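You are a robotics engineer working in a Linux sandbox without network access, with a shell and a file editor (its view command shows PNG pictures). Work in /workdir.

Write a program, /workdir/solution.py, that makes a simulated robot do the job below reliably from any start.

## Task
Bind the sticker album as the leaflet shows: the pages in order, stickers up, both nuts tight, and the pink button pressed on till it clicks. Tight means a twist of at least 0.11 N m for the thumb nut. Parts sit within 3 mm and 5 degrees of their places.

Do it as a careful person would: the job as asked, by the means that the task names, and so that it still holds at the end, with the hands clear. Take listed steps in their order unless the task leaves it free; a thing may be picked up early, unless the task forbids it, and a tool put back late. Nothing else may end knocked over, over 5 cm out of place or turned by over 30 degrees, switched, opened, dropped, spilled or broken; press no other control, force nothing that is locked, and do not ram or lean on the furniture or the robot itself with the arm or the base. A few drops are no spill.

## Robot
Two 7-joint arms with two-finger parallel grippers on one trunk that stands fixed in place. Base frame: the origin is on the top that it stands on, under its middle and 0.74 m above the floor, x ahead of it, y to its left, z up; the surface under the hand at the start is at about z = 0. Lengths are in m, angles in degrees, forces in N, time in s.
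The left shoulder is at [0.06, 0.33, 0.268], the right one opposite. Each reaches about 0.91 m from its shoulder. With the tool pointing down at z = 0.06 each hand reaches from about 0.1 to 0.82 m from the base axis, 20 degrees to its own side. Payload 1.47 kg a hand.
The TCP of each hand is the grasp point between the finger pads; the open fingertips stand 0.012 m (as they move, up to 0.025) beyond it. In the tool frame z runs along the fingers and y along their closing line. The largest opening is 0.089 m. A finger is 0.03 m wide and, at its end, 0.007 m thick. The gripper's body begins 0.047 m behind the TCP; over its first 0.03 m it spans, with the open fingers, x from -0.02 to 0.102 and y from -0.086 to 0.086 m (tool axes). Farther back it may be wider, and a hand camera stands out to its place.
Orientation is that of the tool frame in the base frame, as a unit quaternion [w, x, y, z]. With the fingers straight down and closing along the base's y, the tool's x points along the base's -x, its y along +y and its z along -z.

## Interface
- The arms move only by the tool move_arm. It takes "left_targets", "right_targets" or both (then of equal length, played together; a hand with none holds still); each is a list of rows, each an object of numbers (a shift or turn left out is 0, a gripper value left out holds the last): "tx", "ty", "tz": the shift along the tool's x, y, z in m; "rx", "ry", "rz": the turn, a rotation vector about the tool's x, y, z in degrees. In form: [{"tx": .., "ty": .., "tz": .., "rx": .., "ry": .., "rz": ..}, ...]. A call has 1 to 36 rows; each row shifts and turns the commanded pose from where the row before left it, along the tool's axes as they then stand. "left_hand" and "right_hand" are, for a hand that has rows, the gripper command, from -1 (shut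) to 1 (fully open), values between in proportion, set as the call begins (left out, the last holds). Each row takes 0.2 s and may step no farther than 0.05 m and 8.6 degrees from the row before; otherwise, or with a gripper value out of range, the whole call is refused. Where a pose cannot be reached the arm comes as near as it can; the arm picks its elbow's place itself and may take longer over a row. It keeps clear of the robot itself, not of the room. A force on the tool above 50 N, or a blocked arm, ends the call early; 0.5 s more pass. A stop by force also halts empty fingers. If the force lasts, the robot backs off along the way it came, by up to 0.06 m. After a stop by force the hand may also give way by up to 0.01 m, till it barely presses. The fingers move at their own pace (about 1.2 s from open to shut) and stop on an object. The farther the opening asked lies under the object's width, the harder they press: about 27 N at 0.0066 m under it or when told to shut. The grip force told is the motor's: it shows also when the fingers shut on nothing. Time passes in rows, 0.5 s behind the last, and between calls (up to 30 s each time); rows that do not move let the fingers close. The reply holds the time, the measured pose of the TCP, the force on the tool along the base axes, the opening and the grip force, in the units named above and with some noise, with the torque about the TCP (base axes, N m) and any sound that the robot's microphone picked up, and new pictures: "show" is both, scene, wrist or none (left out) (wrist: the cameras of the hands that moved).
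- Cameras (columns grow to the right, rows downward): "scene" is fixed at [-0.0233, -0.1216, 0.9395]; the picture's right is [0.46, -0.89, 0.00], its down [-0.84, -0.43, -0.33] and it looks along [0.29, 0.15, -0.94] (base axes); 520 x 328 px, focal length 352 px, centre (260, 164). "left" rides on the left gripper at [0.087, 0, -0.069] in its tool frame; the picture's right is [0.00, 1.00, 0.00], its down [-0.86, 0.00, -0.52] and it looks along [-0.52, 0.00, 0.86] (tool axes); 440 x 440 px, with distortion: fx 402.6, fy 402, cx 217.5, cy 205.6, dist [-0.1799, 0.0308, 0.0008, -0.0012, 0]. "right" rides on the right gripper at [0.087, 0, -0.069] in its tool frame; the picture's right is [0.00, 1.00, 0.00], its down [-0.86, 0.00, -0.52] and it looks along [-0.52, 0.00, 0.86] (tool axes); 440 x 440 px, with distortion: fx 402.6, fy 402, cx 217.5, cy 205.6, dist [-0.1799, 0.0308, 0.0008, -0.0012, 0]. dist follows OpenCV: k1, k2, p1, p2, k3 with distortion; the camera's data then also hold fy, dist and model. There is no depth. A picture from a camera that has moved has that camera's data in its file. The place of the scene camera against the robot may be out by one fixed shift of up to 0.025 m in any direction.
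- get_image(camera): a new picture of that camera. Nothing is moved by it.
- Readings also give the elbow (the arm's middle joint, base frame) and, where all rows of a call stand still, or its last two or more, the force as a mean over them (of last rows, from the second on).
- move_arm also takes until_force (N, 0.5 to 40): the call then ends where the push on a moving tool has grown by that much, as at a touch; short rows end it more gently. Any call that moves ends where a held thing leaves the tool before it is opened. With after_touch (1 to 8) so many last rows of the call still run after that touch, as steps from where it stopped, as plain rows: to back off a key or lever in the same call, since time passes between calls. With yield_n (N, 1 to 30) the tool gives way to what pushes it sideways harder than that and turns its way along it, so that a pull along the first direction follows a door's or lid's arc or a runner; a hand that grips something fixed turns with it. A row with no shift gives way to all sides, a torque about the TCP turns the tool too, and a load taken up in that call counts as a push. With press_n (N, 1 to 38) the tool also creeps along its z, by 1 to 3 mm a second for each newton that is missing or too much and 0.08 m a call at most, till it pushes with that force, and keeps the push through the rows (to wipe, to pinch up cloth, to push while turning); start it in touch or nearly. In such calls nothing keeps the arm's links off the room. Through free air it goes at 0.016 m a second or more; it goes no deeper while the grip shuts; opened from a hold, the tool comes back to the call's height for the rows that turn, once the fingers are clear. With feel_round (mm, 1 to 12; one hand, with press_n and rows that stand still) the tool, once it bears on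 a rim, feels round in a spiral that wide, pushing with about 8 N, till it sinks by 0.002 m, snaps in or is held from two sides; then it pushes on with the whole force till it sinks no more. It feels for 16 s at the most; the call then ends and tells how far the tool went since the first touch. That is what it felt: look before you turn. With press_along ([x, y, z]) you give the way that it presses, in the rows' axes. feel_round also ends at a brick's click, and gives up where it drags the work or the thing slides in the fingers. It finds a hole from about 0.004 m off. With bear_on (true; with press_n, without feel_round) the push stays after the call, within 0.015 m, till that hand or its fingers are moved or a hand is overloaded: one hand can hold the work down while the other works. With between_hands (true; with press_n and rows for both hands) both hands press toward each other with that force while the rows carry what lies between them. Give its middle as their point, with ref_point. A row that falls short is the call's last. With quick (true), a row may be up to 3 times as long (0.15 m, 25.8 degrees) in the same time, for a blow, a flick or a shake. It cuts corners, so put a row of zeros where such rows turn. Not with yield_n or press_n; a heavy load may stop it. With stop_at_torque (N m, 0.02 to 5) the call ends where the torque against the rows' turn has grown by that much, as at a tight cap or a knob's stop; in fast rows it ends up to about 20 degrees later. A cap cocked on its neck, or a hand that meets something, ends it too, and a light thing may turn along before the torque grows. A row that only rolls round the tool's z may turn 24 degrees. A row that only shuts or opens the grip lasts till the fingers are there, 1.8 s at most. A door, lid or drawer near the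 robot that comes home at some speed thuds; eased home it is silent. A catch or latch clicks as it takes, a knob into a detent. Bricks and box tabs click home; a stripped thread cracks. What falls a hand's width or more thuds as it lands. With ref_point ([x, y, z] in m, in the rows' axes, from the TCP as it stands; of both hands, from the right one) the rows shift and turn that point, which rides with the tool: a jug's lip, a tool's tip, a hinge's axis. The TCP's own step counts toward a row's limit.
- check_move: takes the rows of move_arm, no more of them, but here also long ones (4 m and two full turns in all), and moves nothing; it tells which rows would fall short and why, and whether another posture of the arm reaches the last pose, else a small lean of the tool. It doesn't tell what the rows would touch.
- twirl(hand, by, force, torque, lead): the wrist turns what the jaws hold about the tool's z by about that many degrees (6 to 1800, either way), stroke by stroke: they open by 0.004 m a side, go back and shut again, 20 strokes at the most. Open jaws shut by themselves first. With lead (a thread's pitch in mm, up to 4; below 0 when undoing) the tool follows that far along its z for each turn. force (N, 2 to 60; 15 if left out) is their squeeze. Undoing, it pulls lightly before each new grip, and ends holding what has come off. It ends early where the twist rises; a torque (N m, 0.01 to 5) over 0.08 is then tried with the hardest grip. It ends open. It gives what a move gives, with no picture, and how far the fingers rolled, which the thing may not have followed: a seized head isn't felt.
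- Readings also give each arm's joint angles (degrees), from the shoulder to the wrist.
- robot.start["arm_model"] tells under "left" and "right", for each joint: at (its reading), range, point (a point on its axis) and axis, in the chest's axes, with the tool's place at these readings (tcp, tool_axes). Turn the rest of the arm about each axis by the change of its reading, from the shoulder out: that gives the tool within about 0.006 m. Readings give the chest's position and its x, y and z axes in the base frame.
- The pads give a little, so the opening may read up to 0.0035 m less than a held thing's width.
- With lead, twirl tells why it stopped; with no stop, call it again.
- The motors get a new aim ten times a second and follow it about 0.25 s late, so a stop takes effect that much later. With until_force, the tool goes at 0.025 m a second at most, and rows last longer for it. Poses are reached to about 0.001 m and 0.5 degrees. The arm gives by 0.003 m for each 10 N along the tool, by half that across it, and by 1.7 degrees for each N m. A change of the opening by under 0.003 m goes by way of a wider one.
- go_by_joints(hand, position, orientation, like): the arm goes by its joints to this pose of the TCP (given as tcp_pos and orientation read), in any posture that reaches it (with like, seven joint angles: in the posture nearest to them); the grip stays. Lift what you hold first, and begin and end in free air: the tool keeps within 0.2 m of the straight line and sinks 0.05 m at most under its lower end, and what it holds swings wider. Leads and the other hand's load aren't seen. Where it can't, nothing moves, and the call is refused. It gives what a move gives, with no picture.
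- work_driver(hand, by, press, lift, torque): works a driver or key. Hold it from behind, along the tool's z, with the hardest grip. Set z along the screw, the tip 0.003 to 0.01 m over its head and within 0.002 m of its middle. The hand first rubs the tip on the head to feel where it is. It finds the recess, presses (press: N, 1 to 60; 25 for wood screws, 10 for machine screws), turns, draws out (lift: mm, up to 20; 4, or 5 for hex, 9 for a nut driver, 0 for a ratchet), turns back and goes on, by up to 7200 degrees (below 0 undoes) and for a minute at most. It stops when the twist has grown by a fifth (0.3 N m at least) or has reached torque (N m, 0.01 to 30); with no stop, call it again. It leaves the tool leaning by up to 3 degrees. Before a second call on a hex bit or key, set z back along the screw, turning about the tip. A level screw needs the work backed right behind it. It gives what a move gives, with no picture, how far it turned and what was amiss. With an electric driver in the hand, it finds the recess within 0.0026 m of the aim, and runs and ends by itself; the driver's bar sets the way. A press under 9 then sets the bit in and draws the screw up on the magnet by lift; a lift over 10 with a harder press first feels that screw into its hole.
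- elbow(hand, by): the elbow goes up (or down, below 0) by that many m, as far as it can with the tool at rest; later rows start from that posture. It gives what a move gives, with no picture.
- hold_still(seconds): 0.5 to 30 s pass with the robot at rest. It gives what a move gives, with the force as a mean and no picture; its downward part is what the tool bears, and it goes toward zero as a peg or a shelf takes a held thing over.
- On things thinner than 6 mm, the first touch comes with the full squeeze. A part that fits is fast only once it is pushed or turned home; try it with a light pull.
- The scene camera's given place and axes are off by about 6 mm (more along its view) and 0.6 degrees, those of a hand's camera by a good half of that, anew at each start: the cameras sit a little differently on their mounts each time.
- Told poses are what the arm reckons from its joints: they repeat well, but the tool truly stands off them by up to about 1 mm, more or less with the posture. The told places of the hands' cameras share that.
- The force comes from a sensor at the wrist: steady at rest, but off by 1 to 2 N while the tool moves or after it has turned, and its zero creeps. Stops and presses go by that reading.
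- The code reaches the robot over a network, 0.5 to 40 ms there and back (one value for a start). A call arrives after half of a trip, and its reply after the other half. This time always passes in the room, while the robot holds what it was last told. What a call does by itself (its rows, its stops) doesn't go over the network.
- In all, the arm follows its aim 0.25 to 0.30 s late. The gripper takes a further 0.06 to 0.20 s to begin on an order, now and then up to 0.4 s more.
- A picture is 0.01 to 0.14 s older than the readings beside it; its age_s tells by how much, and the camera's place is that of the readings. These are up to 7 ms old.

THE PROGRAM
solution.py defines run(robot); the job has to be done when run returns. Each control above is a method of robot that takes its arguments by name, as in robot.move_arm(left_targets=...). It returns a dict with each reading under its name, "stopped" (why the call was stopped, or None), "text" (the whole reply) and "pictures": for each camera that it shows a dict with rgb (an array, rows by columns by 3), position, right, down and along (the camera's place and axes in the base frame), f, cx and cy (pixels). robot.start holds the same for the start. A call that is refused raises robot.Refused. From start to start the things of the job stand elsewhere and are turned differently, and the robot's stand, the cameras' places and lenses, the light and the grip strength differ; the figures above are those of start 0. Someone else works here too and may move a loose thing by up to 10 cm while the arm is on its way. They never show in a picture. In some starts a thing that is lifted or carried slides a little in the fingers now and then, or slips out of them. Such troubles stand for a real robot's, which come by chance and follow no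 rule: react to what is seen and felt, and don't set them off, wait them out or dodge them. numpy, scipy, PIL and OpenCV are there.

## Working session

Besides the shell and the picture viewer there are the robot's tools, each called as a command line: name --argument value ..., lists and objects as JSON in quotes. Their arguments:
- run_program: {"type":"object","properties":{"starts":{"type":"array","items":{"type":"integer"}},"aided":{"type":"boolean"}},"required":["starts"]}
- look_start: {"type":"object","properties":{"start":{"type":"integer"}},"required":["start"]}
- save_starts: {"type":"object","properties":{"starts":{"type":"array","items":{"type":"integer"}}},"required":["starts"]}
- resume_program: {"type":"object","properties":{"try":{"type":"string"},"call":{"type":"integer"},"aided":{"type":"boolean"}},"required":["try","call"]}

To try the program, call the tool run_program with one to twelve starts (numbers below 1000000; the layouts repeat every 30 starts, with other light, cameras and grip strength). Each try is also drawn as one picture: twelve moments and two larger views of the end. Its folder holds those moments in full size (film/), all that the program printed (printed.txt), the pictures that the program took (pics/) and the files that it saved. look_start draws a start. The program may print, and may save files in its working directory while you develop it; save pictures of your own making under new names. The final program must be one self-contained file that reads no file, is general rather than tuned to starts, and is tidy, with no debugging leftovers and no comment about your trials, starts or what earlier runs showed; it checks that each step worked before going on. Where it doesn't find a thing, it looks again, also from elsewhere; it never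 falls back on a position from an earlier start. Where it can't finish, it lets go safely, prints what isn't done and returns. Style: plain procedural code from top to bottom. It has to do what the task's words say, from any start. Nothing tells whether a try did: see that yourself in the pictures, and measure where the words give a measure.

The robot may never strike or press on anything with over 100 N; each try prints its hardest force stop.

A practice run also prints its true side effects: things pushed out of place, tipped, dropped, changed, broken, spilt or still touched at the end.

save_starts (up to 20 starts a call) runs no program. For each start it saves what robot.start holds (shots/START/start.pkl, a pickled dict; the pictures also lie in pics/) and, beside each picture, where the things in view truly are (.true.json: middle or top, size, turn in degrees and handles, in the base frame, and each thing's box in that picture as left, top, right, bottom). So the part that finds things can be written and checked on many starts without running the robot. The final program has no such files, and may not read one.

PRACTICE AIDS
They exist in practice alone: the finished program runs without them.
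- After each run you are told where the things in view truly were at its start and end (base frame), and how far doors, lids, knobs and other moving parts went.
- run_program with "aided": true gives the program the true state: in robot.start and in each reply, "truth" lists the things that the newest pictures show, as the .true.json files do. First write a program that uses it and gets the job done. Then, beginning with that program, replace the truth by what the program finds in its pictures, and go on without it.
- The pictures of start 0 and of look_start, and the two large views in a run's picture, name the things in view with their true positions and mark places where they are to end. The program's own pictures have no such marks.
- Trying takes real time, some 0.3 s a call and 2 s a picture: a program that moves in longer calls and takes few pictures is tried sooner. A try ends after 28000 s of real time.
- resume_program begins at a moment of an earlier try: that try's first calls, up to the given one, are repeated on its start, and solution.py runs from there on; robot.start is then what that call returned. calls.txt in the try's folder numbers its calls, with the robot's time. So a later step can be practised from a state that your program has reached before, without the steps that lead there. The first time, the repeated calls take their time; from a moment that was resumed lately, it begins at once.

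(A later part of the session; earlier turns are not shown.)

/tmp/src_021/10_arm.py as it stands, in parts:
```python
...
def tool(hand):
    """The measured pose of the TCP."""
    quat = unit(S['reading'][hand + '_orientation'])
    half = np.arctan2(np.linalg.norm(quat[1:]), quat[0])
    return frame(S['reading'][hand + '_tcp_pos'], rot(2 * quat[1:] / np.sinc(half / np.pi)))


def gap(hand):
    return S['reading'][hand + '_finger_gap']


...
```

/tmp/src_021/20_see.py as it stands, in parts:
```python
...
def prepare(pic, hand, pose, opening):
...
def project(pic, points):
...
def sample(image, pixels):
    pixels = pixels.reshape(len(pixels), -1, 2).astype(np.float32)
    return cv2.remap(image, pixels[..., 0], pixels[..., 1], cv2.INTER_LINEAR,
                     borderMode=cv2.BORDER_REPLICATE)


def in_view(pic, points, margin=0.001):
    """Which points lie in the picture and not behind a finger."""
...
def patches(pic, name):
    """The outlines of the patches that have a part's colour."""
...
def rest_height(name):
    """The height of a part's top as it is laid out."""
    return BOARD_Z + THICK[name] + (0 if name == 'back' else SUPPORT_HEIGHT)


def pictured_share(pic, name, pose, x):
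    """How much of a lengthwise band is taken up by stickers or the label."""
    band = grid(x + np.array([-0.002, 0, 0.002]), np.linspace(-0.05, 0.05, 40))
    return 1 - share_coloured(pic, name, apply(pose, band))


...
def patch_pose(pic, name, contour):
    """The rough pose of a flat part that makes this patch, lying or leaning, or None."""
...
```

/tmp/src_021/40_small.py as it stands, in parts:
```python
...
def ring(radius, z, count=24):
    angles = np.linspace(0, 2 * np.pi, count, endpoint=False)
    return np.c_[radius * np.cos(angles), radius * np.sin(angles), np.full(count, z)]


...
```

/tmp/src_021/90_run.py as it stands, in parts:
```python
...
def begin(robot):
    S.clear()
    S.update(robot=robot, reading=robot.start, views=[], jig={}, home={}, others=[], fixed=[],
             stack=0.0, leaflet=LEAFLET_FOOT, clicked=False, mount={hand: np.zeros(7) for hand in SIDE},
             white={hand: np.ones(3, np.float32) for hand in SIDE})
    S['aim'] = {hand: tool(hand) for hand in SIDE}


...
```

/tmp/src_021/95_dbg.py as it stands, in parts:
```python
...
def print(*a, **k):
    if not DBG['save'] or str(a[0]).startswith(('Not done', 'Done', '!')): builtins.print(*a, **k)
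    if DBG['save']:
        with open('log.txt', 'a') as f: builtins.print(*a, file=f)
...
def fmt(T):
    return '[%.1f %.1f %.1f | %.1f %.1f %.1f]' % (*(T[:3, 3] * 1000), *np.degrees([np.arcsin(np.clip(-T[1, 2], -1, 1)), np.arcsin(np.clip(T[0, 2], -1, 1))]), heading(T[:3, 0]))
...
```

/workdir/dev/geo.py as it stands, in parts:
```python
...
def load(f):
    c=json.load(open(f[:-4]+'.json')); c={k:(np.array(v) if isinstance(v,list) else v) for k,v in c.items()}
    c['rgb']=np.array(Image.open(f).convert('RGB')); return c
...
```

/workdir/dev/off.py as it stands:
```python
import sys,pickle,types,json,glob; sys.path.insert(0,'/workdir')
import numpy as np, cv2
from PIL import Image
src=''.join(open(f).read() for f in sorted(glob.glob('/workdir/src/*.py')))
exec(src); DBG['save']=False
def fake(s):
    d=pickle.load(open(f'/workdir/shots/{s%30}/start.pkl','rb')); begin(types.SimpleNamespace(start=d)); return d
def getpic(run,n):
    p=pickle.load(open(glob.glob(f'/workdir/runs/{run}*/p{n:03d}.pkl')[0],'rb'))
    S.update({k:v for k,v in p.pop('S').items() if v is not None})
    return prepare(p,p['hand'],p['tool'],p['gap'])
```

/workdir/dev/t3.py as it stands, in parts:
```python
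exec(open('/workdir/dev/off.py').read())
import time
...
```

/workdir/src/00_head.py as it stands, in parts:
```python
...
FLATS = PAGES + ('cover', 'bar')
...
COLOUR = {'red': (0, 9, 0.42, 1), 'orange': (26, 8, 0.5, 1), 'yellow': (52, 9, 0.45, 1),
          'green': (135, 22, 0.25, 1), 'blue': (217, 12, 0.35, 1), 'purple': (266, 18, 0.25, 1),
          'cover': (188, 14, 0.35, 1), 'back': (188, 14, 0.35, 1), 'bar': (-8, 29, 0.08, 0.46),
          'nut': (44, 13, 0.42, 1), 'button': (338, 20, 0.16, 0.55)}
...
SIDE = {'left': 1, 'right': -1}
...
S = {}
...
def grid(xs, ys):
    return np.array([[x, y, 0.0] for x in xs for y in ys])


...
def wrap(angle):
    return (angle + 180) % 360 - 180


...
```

```bash
cd /workdir && grep -n -B12 -A3 "^SEAT orange" runs/022_start0/log.txt | grep -v "^[0-9]*-  \." | cut -c1-150; echo; grep -n -B12 -A3 "^SEAT orange" runs/022_start2/log.txt | grep -v "^[0-9]*-  \." | cut -c1-150; echo; tail -50 runs/022_start3/log.txt | cut -c1-170; cat dev/m.py dev/z.py
```

```text
212-DROP orange at 19 [ 8. 17.  0.]
217-  PIC 35
218-POSTS 2.0 -2.0  0.00
219-  FIT 35 orange [320.1 61.4 17.4 | 3.0 -1.5 -0.5] 0.66 201
220:SEAT orange [0.0 0.2 -0.3 | 3.0 -1.5 -0.4] 0.66 off 0.2 True

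234-DROP orange at 30 [13. 28.  0.]
239-  PIC 36
240-POSTS 0.8 1.4  0.50
241-  FIT 36 orange [372.2 -87.5 15.0 | 1.9 -0.0 0.2] 0.55 201
242:SEAT orange [0.0 1.9 -2.7 | 1.9 -0.0 0.4] 0.55 off 2.0 True

  PIC 24
  FIT 24 red [320.7 9.3 61.0 | -0.6 -0.0 -0.1] 0.98 166
HELD red [0.9 -17.8 15.0 | -3.8 -1.6 89.8]
  .98 171s r thread_flat<thread_flat [322.9 -7.6 73.3] y-90 s4 e [ 0.5 -0.2 -0.1] F [0.1, 0.1, 0.1] g52.0/28 el-0.28 J4,7=141,-43 J5,6=3,33 
  .99 173s r feel<thread_flat [322.2 -7.6 64.8] y-90 s4 e [-0.2 -0.2 -0.6] F [0.0, 0.0, -0.1] g52.0/28 el-0.28 J4,7=141,-43 J5,6=3,31 
  .100 173s r settle<thread_flat [322.4 -7.5 64.9] y-90 s4 e [ 0.  -0.1 -0.5] F [0.1, 0.1, -0.1] g52.0/28 el-0.28 J4,7=141,-43 J5,6=3,31 
  .101 175s r feel<thread_flat [322.3 -7.5 57.3] y-90 s4 e [-0.1 -0.1 -0.1] F [0.4, 0.0, -0.1] g52.0/28 el-0.27 J4,7=142,-42 J5,6=2,30 
  .102 177s r feel<thread_flat [322.7 -7.7 37.7] y-90 s4 e [ 0.3 -0.3 -0.6] F [0.0, -0.1, -0.4] g52.0/28 el-0.27 J4,7=142,-41 J5,6=-0,26 
  .103 178s r set_gap<bind_flat [322.7 -7.7 37.8] y-90 s4 e [ 0.3 -0.3 -0.5] F [-0.1, 0.1, 0.1] g59.5/0 el-0.27 J4,7=142,-41 J5,6=-0,26 
  .104 180s r rise<is_seated [322.2 -7.9 95.1] y-90 s4 e [-0.2 -0.5  0.1] F [-0.1, 0.3, 0.1] g59.5/0 el-0.29 J4,7=140,-44 J5,6=5,37 
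  .105 182s r is_seated<bind_flat [321.2 20.6 109.7] y-90 s0 e [-0.4 -1.1 -0.3] F [0.1, -0.1, -0.3] g88.7/0 el-0.28 J4,7=134,-34 J5,6=-3,42 
  .106 182s r look<is_seated [321.2 20.5 109.7] y-90 s0 e [-0.4 -1.2 -0.3] F [-0.2, -0.3, -0.1] g88.7/0 el-0.28 J4,7=134,-34 J5,6=-2,42 
  PIC 25
POSTS 0.2 0.0  1.00
  FIT 25 red [322.1 10.1 15.2 | -0.1 -0.3 -0.3] 0.98 203
SEAT red [0.6 -0.4 -0.2 | -0.1 -0.3 -0.1] 0.98 off 0.8 True
  .107 184s r rise<park [320.9 20.6 149.3] y-90 s0 e [-0.7 -1.1 -0.7] F [-0.2, -0.2, 0.1] g88.7/0 el-0.29 J4,7=131,-36 J5,6=0,49 
  .108 186s r swing<park [450.5 -388.2 379.2] y-90 s0 e [ 0.5  1.3 -0.8] F [-0.1, 0.3, -0.2] g88.7/0 el-0.33 J4,7=108,-97 J5,6=-1,87 
  .109 189s l swing<travel [321.1 -125.1 300.0] y90 s0 e [-0.4 -1.2  0. ] F [-0.1, -0.3, 0.2] g88.5/0 el0.25 J4,7=94,-27 J5,6=-5,77 
  .110 190s l look<sightings [322.1 -124.1 300.0] y90 s0 e [ 0.6 -0.2  0. ] F [-0.2, -0.4, 0.2] g88.5/0 el0.25 J4,7=94,-27 J5,6=-4,77 
  PIC 26
  .111 193s l swing<park [450.6 409.9 379.7] y90 s0 e [ 0.6 -0.6 -0.3] F [0.1, 0.1, 0.1] g88.5/0 el0.33 J4,7=107,-100 J5,6=-1,87 
  .112 196s r swing<travel [321.7 145.9 299.6] y-90 s0 e [ 0.2  1.  -0.4] F [-0.4, 0.1, 0.4] g88.7/0 el-0.24 J4,7=89,-23 J5,6=-8,78 
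  .113 197s r look<sightings [321.8 144.4 299.5] y-90 s0 e [ 0.3 -0.5 -0.5] F [-0.8, -0.1, -0.6] g88.7/0 el-0.24 J4,7=89,-24 J5,6=-8,78 
  PIC 27
  .114 200s r swing<park [450.3 -389.3 379.9] y-90 s0 e [ 0.3  0.2 -0.1] F [0.0, -0.1, 0.0] g88.7/0 el-0.33 J4,7=108,-98 J5,6=-1,88 
  .115 202s l swing<travel [187.9 10.4 300.0] y0 s0 e [ 0.8 -0.1  0. ] F [-0.4, -0.4, 0.4] g88.5/0 el0.38 J4,7=130,-122 J5,6=10,77 
  .116 204s l look<sightings [186.9 10.0 300.0] y0 s0 e [-0.2 -0.5  0. ] F [-0.4, -0.4, 0.5] g88.5/0 el0.38 J4,7=130,-122 J5,6=10,77 
  PIC 28
  .117 208s l swing<travel [305.7 10.7 249.9] y-180 s0 e [-0.2  0.2 -0.1] F [0.1, 0.3, 0.2] g88.5/0 el0.33 J4,7=127,48 J5,6=6,66 
  .118 209s l look<sightings [306.1 10.3 250.4] y-180 s0 e [ 0.2 -0.2  0.4] F [0.3, -0.1, 0.2] g88.5/0 el0.33 J4,7=127,48 J5,6=6,66 
  PIC 29
  .119 211s l swing<travel [289.2 231.0 250.0] y130 s0 e [0.6 0.5 0. ] F [0.1, -0.1, 0.3] g88.5/0 el0.37 J4,7=151,-33 J5,6=6,76 
  .120 212s l look<sightings [289.4 230.6 250.1] y130 s0 e [0.8 0.1 0.1] F [0.1, 0.0, 0.3] g88.5/0 el0.37 J4,7=151,-33 J5,6=6,76 
  PIC 30
  .121 214s l swing<park [450.1 410.7 380.2] y90 s0 e [0.1 0.2 0.2] F [0.3, -0.3, 0.2] g88.5/0 el0.33 J4,7=107,-100 J5,6=-1,88 
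  .122 217s r swing<travel [288.3 -159.8 249.6] y-130 s0 e [-0.3 -0.3 -0.4] F [0.1, 0.0, -0.1] g88.7/0 el-0.35 J4,7=146,-26 J5,6=13,74 
  .123 218s r look<sightings [288.3 -159.7 249.6] y-130 s0 e [-0.3 -0.2 -0.4] F [0.3, 0.1, 0.0] g88.7/0 el-0.35 J4,7=146,-26 J5,6=13,74 
  PIC 31
  .124 220s r swing<park [450.1 -389.8 379.7] y-90 s0 e [ 0.1 -0.3 -0.3] F [-0.3, 0.2, -0.2] g88.7/0 el-0.33 J4,7=108,-98 J5,6=-1,87 
  .125 222s l swing<travel [346.4 10.0 200.7] y-0 s0 e [-0.7 -0.5  0.7] F [-0.7, -0.5, 0.6] g88.5/0 el0.30 J4,7=128,-134 J5,6=2,58 
  .126 222s l look<sightings [347.3 10.4 199.5] y0 s0 e [ 0.2 -0.1 -0.5] F [-0.5, -0.6, 0.4] g88.5/0 el0.30 J4,7=128,-134 J5,6=2,58 
  PIC 32
  .127 224s l swing<travel [274.9 233.7 300.0] y70 s0 e [-0.6 -0.5  0. ] F [-0.1, -0.6, 0.1] g88.5/0 el0.37 J4,7=144,-92 J5,6=5,85 
  .128 225s l look<sightings [275.2 234.0 299.9] y70 s0 e [-0.3 -0.2 -0.1] F [0.2, -0.2, 0.2] g88.5/0 el0.37 J4,7=144,-92 J5,6=5,85 
  PIC 33
Not done: orange, yellow, green, blue, purple, cover, bar, first nut, second nut, button (the orange part was not found)
  .129 226s l rise<lay_down [275.7 234.3 330.0] y70 s0 e [0.2 0.1 0.1] F [0.2, -0.3, 0.0] g88.5/0 el0.37 J4,7=139,-92 J5,6=4,90 
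  .130 228s r rise<lay_down [449.5 -389.1 409.1] y-90 s0 e [-0.5  0.4 -0.5] F [-0.1, 0.2, -0.1] g88.7/0 el-0.33 J4,7=102,-98 J5,6=-1,92 
  .131 230s l swing<park [449.3 409.0 380.4] y90 s0 e [-0.7 -1.5  0.4] F [-0.1, -0.3, 0.2] g88.5/0 el0.33 J4,7=107,-100 J5,6=-1,88 
import sys,numpy as np,cv2,glob
from PIL import Image
# usage: m.py out cols scale rot files...
out,cols,sc,rot=sys.argv[1],int(sys.argv[2]),float(sys.argv[3]),int(sys.argv[4])
ims=[]
for f in sys.argv[5:]:
    im=np.array(Image.open(f).convert('RGB'))
    if rot: im=np.ascontiguousarray(im[::-1,::-1])
    im=cv2.resize(im,None,fx=sc,fy=sc,interpolation=cv2.INTER_CUBIC if sc>1 else cv2.INTER_AREA)
    cv2.putText(im,f.split('/')[-1][:-4],(5,16),0,0.5,(255,255,0),1)
    ims.append(im)
H=max(i.shape[0] for i in ims);W=max(i.shape[1] for i in ims)
ims=[np.pad(i,((0,H-i.shape[0]),(0,W-i.shape[1]),(0,0))) for i in ims]
while len(ims)%cols: ims.append(ims[0]*0)
Image.fromarray(np.vstack([np.hstack(ims[i:i+cols]) for i in range(0,len(ims),cols)])).save(out)
import sys,numpy as np,cv2
from PIL import Image
# z.py out scale cols file:x0,y0,x1,y1 ...
out,sc,cols=sys.argv[1],float(sys.argv[2]),int(sys.argv[3])
ims=[]
for a in sys.argv[4:]:
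    f,b=a.split(':'); x0,y0,x1,y1=map(int,b.split(','))
    im=np.array(Image.open(f).convert('RGB'))[y0:y1,x0:x1]
    im=(255*(im/255.)**0.75).astype(np.uint8)
    ims.append(cv2.resize(im,None,fx=sc,fy=sc,interpolation=cv2.INTER_CUBIC))
H=max(i.shape[0] for i in ims);W=max(i.shape[1] for i in ims)
ims=[np.pad(i,((0,H-i.shape[0]+4),(0,W-i.shape[1]+4),(0,0))) for i in ims]
while len(ims)%cols: ims.append(ims[0]*0)
Image.fromarray(np.vstack([np.hstack(ims[i:i+cols]) for i in range(0,len(ims),cols)])).save(out)
```

```bash
cd /workdir && cat > dev/p.py <<'EOF'
import sys,pickle,glob,numpy as np,cv2
from PIL import Image
# p.py out cols scale run:n ...
out,cols,sc=sys.argv[1],int(sys.argv[2]),float(sys.argv[3]); ims=[]
for a in sys.argv[4:]:
    r,n=a.split(':'); p=pickle.load(open(glob.glob(f'/workdir/runs/{r}/p{int(n):03d}.pkl')[0],'rb'))
    im=cv2.resize(np.ascontiguousarray(p['rgb']),None,fx=sc,fy=sc,interpolation=cv2.INTER_CUBIC if sc>1 else cv2.INTER_AREA)
    cv2.putText(im,a+' '+p['hand'][0],(5,16),0,0.5,(255,0,0),1); ims.append(im)
while len(ims)%cols: ims.append(ims[0]*0)
Image.fromarray(np.vstack([np.hstack(ims[i:i+cols]) for i in range(0,len(ims),cols)])).save(out)
EOF
python3 dev/p.py /tmp/a.png 3 1 022_start0:35 022_start2:36 022_start3:26 022_start3:33 022_start3:30 022_start3:28
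```

```text
(no output)
```

View /tmp/a.png

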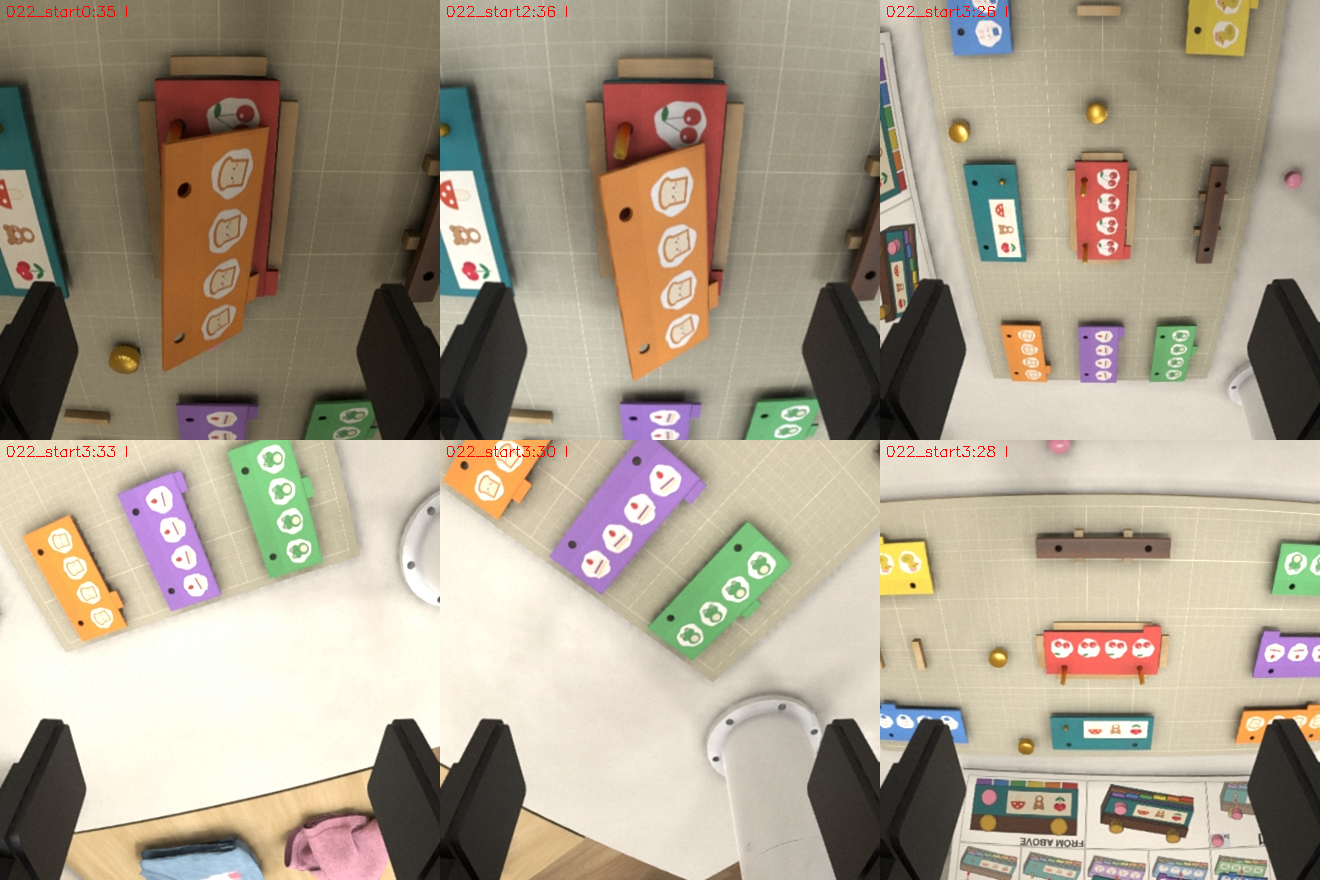

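```bash
cd /workdir && cat > /tmp/t.py <<'EOF'
exec(open('/workdir/dev/off.py').read())
fake(3)
for run,n in (('022_start3',26),('022_start3',27),('022_start3',33),('022_start0',35),('022_start2',36)):
    pic=getpic(run,n); print(run,n,S['white'])
    for c in patches(pic,'orange'):
        pose=patch_pose(pic,'orange',c)
        m=np.zeros(pic['rgb'].shape[:2],np.uint8); cv2.drawContours(m,[c],0,1,-1); h=pic['hsv'][m>0]
        print(len(c),c.mean(0).round(),None if pose is None else (fmt(pose),[pictured_share(pic,'orange',pose,x) for x in (-.012,.012)]),np.percentile(h,[20,50,80],axis=0).T.round(2).tolist())
EOF
python3 /tmp/t.py
```

```text
022_start3 26 {'left': array([1.08, 1.03, 0.89], dtype=float32), 'right': array([1.1 , 1.03, 0.87], dtype=float32)}
283 [146. 350.] None [[27.43, 27.97, 28.5], [0.56, 0.6, 0.62], [0.8, 0.85, 0.86]]
29 [203. 189.] None [[20.38, 25.28, 30.19], [0.63, 0.71, 0.75], [0.51, 0.53, 0.61]]
34 [ 17. 160.] None [[23.62, 24.33, 24.59], [0.54, 0.6, 0.63], [0.58, 0.6, 0.61]]
022_start3 27 {'left': array([1.08, 1.03, 0.89], dtype=float32), 'right': array([1.09, 1.03, 0.88], dtype=float32)}
25 [228. 184.] None [[21.1, 26.33, 30.96], [0.63, 0.68, 0.74], [0.56, 0.58, 0.62]]
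30 [437. 134.] None [[24.23, 25.32, 27.65], [0.57, 0.61, 0.63], [0.61, 0.7, 0.79]]
292 [329.  27.] None [[31.62, 32.68, 33.39], [0.55, 0.57, 0.58], [0.91, 0.91, 0.92]]
022_start3 33 {'left': array([1.08, 1.02, 0.89], dtype=float32), 'right': array([1.08, 1.02, 0.91], dtype=float32)}
99 [ 76. 177.] None [[31.95, 33.04, 33.55], [0.56, 0.58, 0.59], [0.91, 0.92, 0.92]]
65 [114. 159.] None [[29.73, 32.46, 33.4], [0.54, 0.57, 0.59], [0.77, 0.91, 0.92]]
62 [ 54. 143.] None [[33.5, 33.81, 34.0], [0.57, 0.58, 0.59], [0.92, 0.92, 0.92]]
66 [ 35. 105.] None [[31.21, 33.23, 33.62], [0.56, 0.58, 0.59], [0.84, 0.92, 0.92]]
022_start0 35 {'left': array([1.14, 1.04, 0.82], dtype=float32), 'right': array([1.09, 1.02, 0.88], dtype=float32)}
34 [426. 228.] None [[21.04, 22.33, 23.52], [0.52, 0.54, 0.55], [0.13, 0.13, 0.14]]
623 [207. 237.] ('[321.8 77.8 36.2 | 0.4 -37.1 -6.4]', [np.float64(0.8166666666666667), np.float64(0.0)]) [[25.52, 26.58, 27.44], [0.25, 0.62, 0.64], [0.5, 0.52, 0.54]]
022_start2 36 {'left': array([1.06, 1.03, 0.91], dtype=float32), 'right': array([1.04, 1.03, 0.93], dtype=float32)}
680 [223. 264.] ('[370.9 -61.1 33.0 | 5.1 -32.8 3.2]', [np.float64(0.85), np.float64(0.0)]) [[25.2, 25.92, 26.69], [0.26, 0.56, 0.58], [0.77, 0.79, 0.83]]
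65 [183. 145.] None [[20.74, 25.82, 30.36], [0.66, 0.73, 0.8], [0.47, 0.49, 0.49]]
```

save_starts --starts '[100,101,102,103,104,105,106,107,108,109,110,111,112,113,114,115,116,117,118,119]'

```text
shots/100: start.pkl, pics/000_scene.true.json, pics/000_right.true.json, pics/000_left.true.json
shots/101: start.pkl, pics/000_scene.true.json, pics/000_right.true.json, pics/000_left.true.json
shots/102: start.pkl, pics/000_scene.true.json, pics/000_right.true.json, pics/000_left.true.json
shots/103: start.pkl, pics/000_scene.true.json, pics/000_right.true.json, pics/000_left.true.json
shots/104: start.pkl, pics/000_scene.true.json, pics/000_right.true.json, pics/000_left.true.json
shots/105: start.pkl, pics/000_scene.true.json, pics/000_right.true.json, pics/000_left.true.json
shots/106: start.pkl, pics/000_scene.true.json, pics/000_right.true.json, pics/000_left.true.json
shots/107: start.pkl, pics/000_scene.true.json, pics/000_right.true.json, pics/000_left.true.json
shots/108: start.pkl, pics/000_scene.true.json, pics/000_right.true.json, pics/000_left.true.json
shots/109: start.pkl, pics/000_scene.true.json, pics/000_right.true.json, pics/000_left.true.json
shots/110: start.pkl, pics/000_scene.true.json, pics/000_right.true.json, pics/000_left.true.json
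shots/111: start.pkl, pics/000_scene.true.json, pics/000_right.true.json, pics/000_left.true.json
shots/112: start.pkl, pics/000_scene.true.json, pics/000_right.true.json, pics/000_left.true.json
shots/113: start.pkl, pics/000_scene.true.json, pics/000_right.true.json, pics/000_left.true.json
shots/114: start.pkl, pics/000_scene.true.json, pics/000_right.true.json, pics/000_left.true.json
shots/115: start.pkl, pics/000_scene.true.json, pics/000_right.true.json, pics/000_left.true.json
shots/116: start.pkl, pics/000_scene.true.json, pics/000_right.true.json, pics/000_left.true.json
shots/117: start.pkl, pics/000_scene.true.json, pics/000_right.true.json, pics/000_left.true.json
shots/118: start.pkl, pics/000_scene.true.json, pics/000_right.true.json, pics/000_left.true.json
shots/119: start.pkl, pics/000_scene.true.json, pics/000_right.true.json, pics/000_left.true.json
```

save_starts --starts '[120,121,122,123,124,125,126,127,128,129,130,131,132,133,134,135,136,137,138,139]'

```text
shots/120: start.pkl, pics/000_scene.true.json, pics/000_right.true.json, pics/000_left.true.json
shots/121: start.pkl, pics/000_scene.true.json, pics/000_right.true.json, pics/000_left.true.json
shots/122: start.pkl, pics/000_scene.true.json, pics/000_right.true.json, pics/000_left.true.json
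shots/123: start.pkl, pics/000_scene.true.json, pics/000_right.true.json, pics/000_left.true.json
shots/124: start.pkl, pics/000_scene.true.json, pics/000_right.true.json, pics/000_left.true.json
shots/125: start.pkl, pics/000_scene.true.json, pics/000_right.true.json, pics/000_left.true.json
shots/126: start.pkl, pics/000_scene.true.json, pics/000_right.true.json, pics/000_left.true.json
shots/127: start.pkl, pics/000_scene.true.json, pics/000_right.true.json, pics/000_left.true.json
shots/128: start.pkl, pics/000_scene.true.json, pics/000_right.true.json, pics/000_left.true.json
shots/129: start.pkl, pics/000_scene.true.json, pics/000_right.true.json, pics/000_left.true.json
shots/130: start.pkl, pics/000_scene.true.json, pics/000_right.true.json, pics/000_left.true.json
shots/131: start.pkl, pics/000_scene.true.json, pics/000_right.true.json, pics/000_left.true.json
shots/132: start.pkl, pics/000_scene.true.json, pics/000_right.true.json, pics/000_left.true.json
shots/133: start.pkl, pics/000_scene.true.json, pics/000_right.true.json, pics/000_left.true.json
shots/134: start.pkl, pics/000_scene.true.json, pics/000_right.true.json, pics/000_left.true.json
shots/135: start.pkl, pics/000_scene.true.json, pics/000_right.true.json, pics/000_left.true.json
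shots/136: start.pkl, pics/000_scene.true.json, pics/000_right.true.json, pics/000_left.true.json
shots/137: start.pkl, pics/000_scene.true.json, pics/000_right.true.json, pics/000_left.true.json
shots/138: start.pkl, pics/000_scene.true.json, pics/000_right.true.json, pics/000_left.true.json
shots/139: start.pkl, pics/000_scene.true.json, pics/000_right.true.json, pics/000_left.true.json
```

save_starts --starts '[140,141,142,143,144,145,146,147,148,149,150,151,152,153,154,155,156,157,158,159]'

```text
shots/140: start.pkl, pics/000_scene.true.json, pics/000_right.true.json, pics/000_left.true.json
shots/141: start.pkl, pics/000_scene.true.json, pics/000_right.true.json, pics/000_left.true.json
shots/142: start.pkl, pics/000_scene.true.json, pics/000_right.true.json, pics/000_left.true.json
shots/143: start.pkl, pics/000_scene.true.json, pics/000_right.true.json, pics/000_left.true.json
shots/144: start.pkl, pics/000_scene.true.json, pics/000_right.true.json, pics/000_left.true.json
shots/145: start.pkl, pics/000_scene.true.json, pics/000_right.true.json, pics/000_left.true.json
shots/146: start.pkl, pics/000_scene.true.json, pics/000_right.true.json, pics/000_left.true.json
shots/147: start.pkl, pics/000_scene.true.json, pics/000_right.true.json, pics/000_left.true.json
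shots/148: start.pkl, pics/000_scene.true.json, pics/000_right.true.json, pics/000_left.true.json
shots/149: start.pkl, pics/000_scene.true.json, pics/000_right.true.json, pics/000_left.true.json
shots/150: start.pkl, pics/000_scene.true.json, pics/000_right.true.json, pics/000_left.true.json
shots/151: start.pkl, pics/000_scene.true.json, pics/000_right.true.json, pics/000_left.true.json
shots/152: start.pkl, pics/000_scene.true.json, pics/000_right.true.json, pics/000_left.true.json
shots/153: start.pkl, pics/000_scene.true.json, pics/000_right.true.json, pics/000_left.true.json
shots/154: start.pkl, pics/000_scene.true.json, pics/000_right.true.json, pics/000_left.true.json
shots/155: start.pkl, pics/000_scene.true.json, pics/000_right.true.json, pics/000_left.true.json
shots/156: start.pkl, pics/000_scene.true.json, pics/000_right.true.json, pics/000_left.true.json
shots/157: start.pkl, pics/000_scene.true.json, pics/000_right.true.json, pics/000_left.true.json
shots/158: start.pkl, pics/000_scene.true.json, pics/000_right.true.json, pics/000_left.true.json
shots/159: start.pkl, pics/000_scene.true.json, pics/000_right.true.json, pics/000_left.true.json
```

```bash
cd /workdir && cat > dev/col.py <<'EOF'
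exec(open('/workdir/dev/off.py').read())
import collections
POS=dict(zip(FLATS,((3,-225),(102,225),(-97,-225),(-98,225),(103,-225),(2,225),(110,0),(-115,0))))|dict(back=(0,0))
D=collections.defaultdict(list)
def startpics(s):
    d=pickle.load(open(f'/workdir/shots/{s}/start.pkl','rb')); begin(types.SimpleNamespace(start=d)); T={}
    for c in ['scene','left','right']:
        for x in json.load(open(f'/workdir/shots/{s}/pics/000_{c}.true.json'))['things']: T[(x['name'],tuple(x['centre']))]=x
    t=list(T.values()); b=np.array([x for x in t if 'board' in x['name']][0]['centre']); S['middle']=np.r_[b[:2],0.0127]
    return t,b,[prepare(dict(d['pictures'][h]),h,tool(h),gap(h)) for h in SIDE]
if __name__=='__main__':
  for s in list(range(30))+list(range(100,160)):
    t,b,pics=startpics(s)
    for pic in pics:
        def add(name,pts):
            if in_view(pic,pts).all():
                px=project(pic,pts); h=sample(pic['hsv'],px)[:,0]; ref=COLOUR.get(name,(30,))[0]
                h[:,0]=ref+wrap(h[:,0]-ref); D[name].append([*np.median(h,0),np.median(sample(pic['rgb'],px)[:,0].max(1)),s])
        for name,(x,y) in POS.items():
            add(name,grid([b[0]+x/1000+(0 if name in('bar','back') else 0.014)],b[1]+y/1000+np.linspace(-0.025,0.025,12))+[0,0,rest_height(name)])
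        add('board',grid([b[0]-0.06,b[0]+0.06],b[1]+np.linspace(-0.1,0.1,12))+[0,0,0.009])
        for x in t:
            for k in ('nut','button'):
                if k in x['name']: add(k,ring(0.004,0.004)+x['centre'])
  for k,v in D.items():
    v=np.array(v); print('%-7s n=%3d'%(k,len(v)),COLOUR.get(k),*['%s %s'%(n,np.percentile(v[:,i],[0,3,50,97,100]).round(2 if i in(1,2) else 0)) for i,n in enumerate(('h','s','v','raw'))])
EOF
python3 dev/col.py
```

```text
orange  n= 55 (26, 8, 0.5, 1) h [26. 26. 28. 29. 30.] s [0.63 0.64 0.67 0.7  0.71] v [0.47 0.53 0.68 0.85 0.89] raw [129. 140. 184. 230. 244.]
purple  n= 32 (266, 18, 0.25, 1) h [260. 261. 266. 267. 268.] s [0.42 0.43 0.44 0.48 0.48] v [0.43 0.46 0.6  0.73 0.74] raw [ 98. 102. 141. 168. 177.]
cover   n= 92 (188, 14, 0.35, 1) h [188. 188. 189. 194. 194.] s [0.39 0.58 0.64 0.66 0.67] v [0.32 0.32 0.41 0.49 0.59] raw [ 75.  78.  98. 116. 134.]
back    n= 47 (188, 14, 0.35, 1) h [188. 188. 189. 193. 193.] s [0.62 0.62 0.64 0.67 0.68] v [0.28 0.31 0.37 0.47 0.51] raw [ 66.  72.  88. 113. 118.]
nut     n= 90 (44, 13, 0.42, 1) h [39. 39. 42. 46. 48.] s [0.16 0.46 0.66 0.73 0.76] v [0.34 0.38 0.55 0.74 0.77] raw [ 94. 107. 149. 205. 218.]
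button  n= 52 (338, 20, 0.16, 0.55) h [322. 323. 334. 338. 338.] s [0.19 0.25 0.31 0.34 0.36] v [0.46 0.49 0.65 0.77 0.79] raw [131. 140. 180. 209. 221.]
red     n= 70 (0, 9, 0.42, 1) h [0. 0. 1. 2. 2.] s [0.48 0.54 0.57 0.59 0.61] v [0.47 0.51 0.59 0.79 0.94] raw [131. 137. 162. 209. 254.]
blue    n= 85 (217, 12, 0.35, 1) h [216. 217. 218. 219. 219.] s [0.55 0.57 0.59 0.6  0.61] v [0.54 0.56 0.65 0.81 1.08] raw [120. 127. 150. 196. 254.]
board   n= 11 None h [47. 48. 50. 58. 60.] s [0.03 0.03 0.04 0.07 0.07] v [0.42 0.43 0.55 0.61 0.61] raw [115. 117. 145. 169. 171.]
green   n=  1 (135, 22, 0.25, 1) h [139. 139. 139. 139. 139.] s [0.41 0.41 0.41 0.41 0.41] v [0.55 0.55 0.55 0.55 0.55] raw [144. 144. 144. 144. 144.]
yellow  n=  7 (52, 9, 0.45, 1) h [51. 51. 51. 52. 52.] s [0.6  0.6  0.6  0.61 0.61] v [0.52 0.52 0.56 0.64 0.65] raw [138. 139. 149. 188. 191.]
```

```bash
cd /workdir && cat > /tmp/t.py <<'EOF'
__name__='x'
exec(open('/workdir/dev/col.py').read())
R=[]
for s in list(range(30))+list(range(100,160)):
    t,b,pics=startpics(s)
    for pic in pics:
        g=pic['rgb'].astype(float); 
        lap=cv2.Laplacian(cv2.cvtColor(pic['rgb'],cv2.COLOR_RGB2GRAY),cv2.CV_32F)
        R.append((np.percentile(g.max(2),75),s,pic['hand'],S['white'][pic['hand']].round(2).tolist(),round(float(np.median(np.abs(lap))),1)))
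R.sort()
for r in R[:8]+R[-12:]: print(r)
print([ (i,r) for i,r in enumerate(R) if r[1]==3])
R.sort(key=lambda r:r[4]); print(R[-8:])
R.sort(key=lambda r:r[3][0]-r[3][2]); print(R[:4],R[-4:])
EOF
python3 /tmp/t.py
```

```text
(np.float64(129.0), 21, 'right', [1.0700000524520874, 1.0299999713897705, 0.8999999761581421], 2.0)
(np.float64(129.0), 24, 'right', [1.0700000524520874, 1.0099999904632568, 0.9200000166893005], 5.0)
(np.float64(131.0), 11, 'left', [1.0800000429153442, 1.0299999713897705, 0.8999999761581421], 5.0)
(np.float64(131.0), 102, 'right', [1.0199999809265137, 1.0199999809265137, 0.9599999785423279], 2.0)
(np.float64(131.0), 154, 'right', [1.059999942779541, 1.0199999809265137, 0.9200000166893005], 4.0)
(np.float64(132.0), 148, 'right', [1.0499999523162842, 1.0199999809265137, 0.9300000071525574], 2.0)
(np.float64(133.0), 109, 'right', [1.0800000429153442, 1.0199999809265137, 0.8999999761581421], 3.0)
(np.float64(135.0), 111, 'right', [1.0399999618530273, 1.0099999904632568, 0.9399999976158142], 4.0)
(np.float64(198.0), 13, 'left', [1.090000033378601, 1.0199999809265137, 0.8899999856948853], 4.0)
(np.float64(198.0), 27, 'left', [1.0499999523162842, 1.0199999809265137, 0.9300000071525574], 4.0)
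(np.float64(198.0), 129, 'left', [1.059999942779541, 1.0299999713897705, 0.9100000262260437], 3.0)
(np.float64(199.0), 144, 'left', [1.0800000429153442, 1.0099999904632568, 0.9200000166893005], 6.0)
(np.float64(201.0), 118, 'left', [1.100000023841858, 1.0099999904632568, 0.8899999856948853], 4.0)
(np.float64(201.0), 139, 'left', [1.0800000429153442, 1.0199999809265137, 0.8999999761581421], 5.0)
(np.float64(205.0), 142, 'left', [1.0499999523162842, 1.0199999809265137, 0.9300000071525574], 4.0)
(np.float64(208.0), 125, 'left', [1.0700000524520874, 1.0199999809265137, 0.9100000262260437], 3.0)
(np.float64(209.0), 25, 'left', [1.090000033378601, 1.0199999809265137, 0.8899999856948853], 3.0)
(np.float64(212.0), 19, 'left', [1.100000023841858, 1.0099999904632568, 0.8899999856948853], 3.0)
(np.float64(232.0), 3, 'left', [1.0800000429153442, 1.0299999713897705, 0.8899999856948853], 5.0)
(np.float64(255.0), 155, 'right', [1.059999942779541, 1.0199999809265137, 0.9200000166893005], 2.0)
[(121, (np.float64(175.0), 3, 'right', [1.0700000524520874, 1.0199999809265137, 0.9200000166893005], 5.0)), (178, (np.float64(232.0), 3, 'left', [1.0800000429153442, 1.0299999713897705, 0.8899999856948853], 5.0))]
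[(np.float64(179.0), 148, 'left', [1.0499999523162842, 1.0199999809265137, 0.9300000071525574], 6.0), (np.float64(182.0), 112, 'left', [1.090000033378601, 1.0299999713897705, 0.8899999856948853], 6.0), (np.float64(184.0), 131, 'left', [1.0800000429153442, 1.0199999809265137, 0.9100000262260437], 6.0), (np.float64(188.0), 25, 'right', [1.1100000143051147, 1.0099999904632568, 0.8799999952316284], 6.0), (np.float64(188.0), 138, 'right', [1.0499999523162842, 1.0199999809265137, 0.9300000071525574], 6.0), (np.float64(192.0), 18, 'left', [1.100000023841858, 1.0299999713897705, 0.8700000047683716], 6.0), (np.float64(199.0), 144, 'left', [1.0800000429153442, 1.0099999904632568, 0.9200000166893005], 6.0), (np.float64(179.0), 117, 'left', [1.100000023841858, 1.0099999904632568, 0.8999999761581421], 7.0)]
[(np.float64(166.0), 9, 'right', [0.9800000190734863, 1.0299999713897705, 1.0], 2.0), (np.float64(165.0), 9, 'left', [1.0, 1.0099999904632568, 0.9800000190734863], 3.0), (np.float64(158.0), 140, 'right', [1.0099999904632568, 1.0099999904632568, 0.9900000095367432], 5.0), (np.float64(183.0), 2, 'left', [1.0099999904632568, 1.0099999904632568, 0.9800000190734863], 4.0)] [(np.float64(171.0), 143, 'right', [1.149999976158142, 0.9900000095367432, 0.8600000143051147], 2.0), (np.float64(169.0), 125, 'right', [1.159999966621399, 0.9900000095367432, 0.8500000238418579], 5.0), (np.float64(182.0), 104, 'left', [1.1399999856948853, 1.0299999713897705, 0.8299999833106995], 4.0), (np.float64(175.0), 146, 'left', [1.149999976158142, 1.0199999809265137, 0.8399999737739563], 5.0)]
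```

```bash
cd /workdir && python3 dev/m.py /tmp/a.png 3 1 0 shots/155/pics/000_right.png shots/155/pics/000_left.png shots/3/pics/000_left.png
```

```text
(no output)
```

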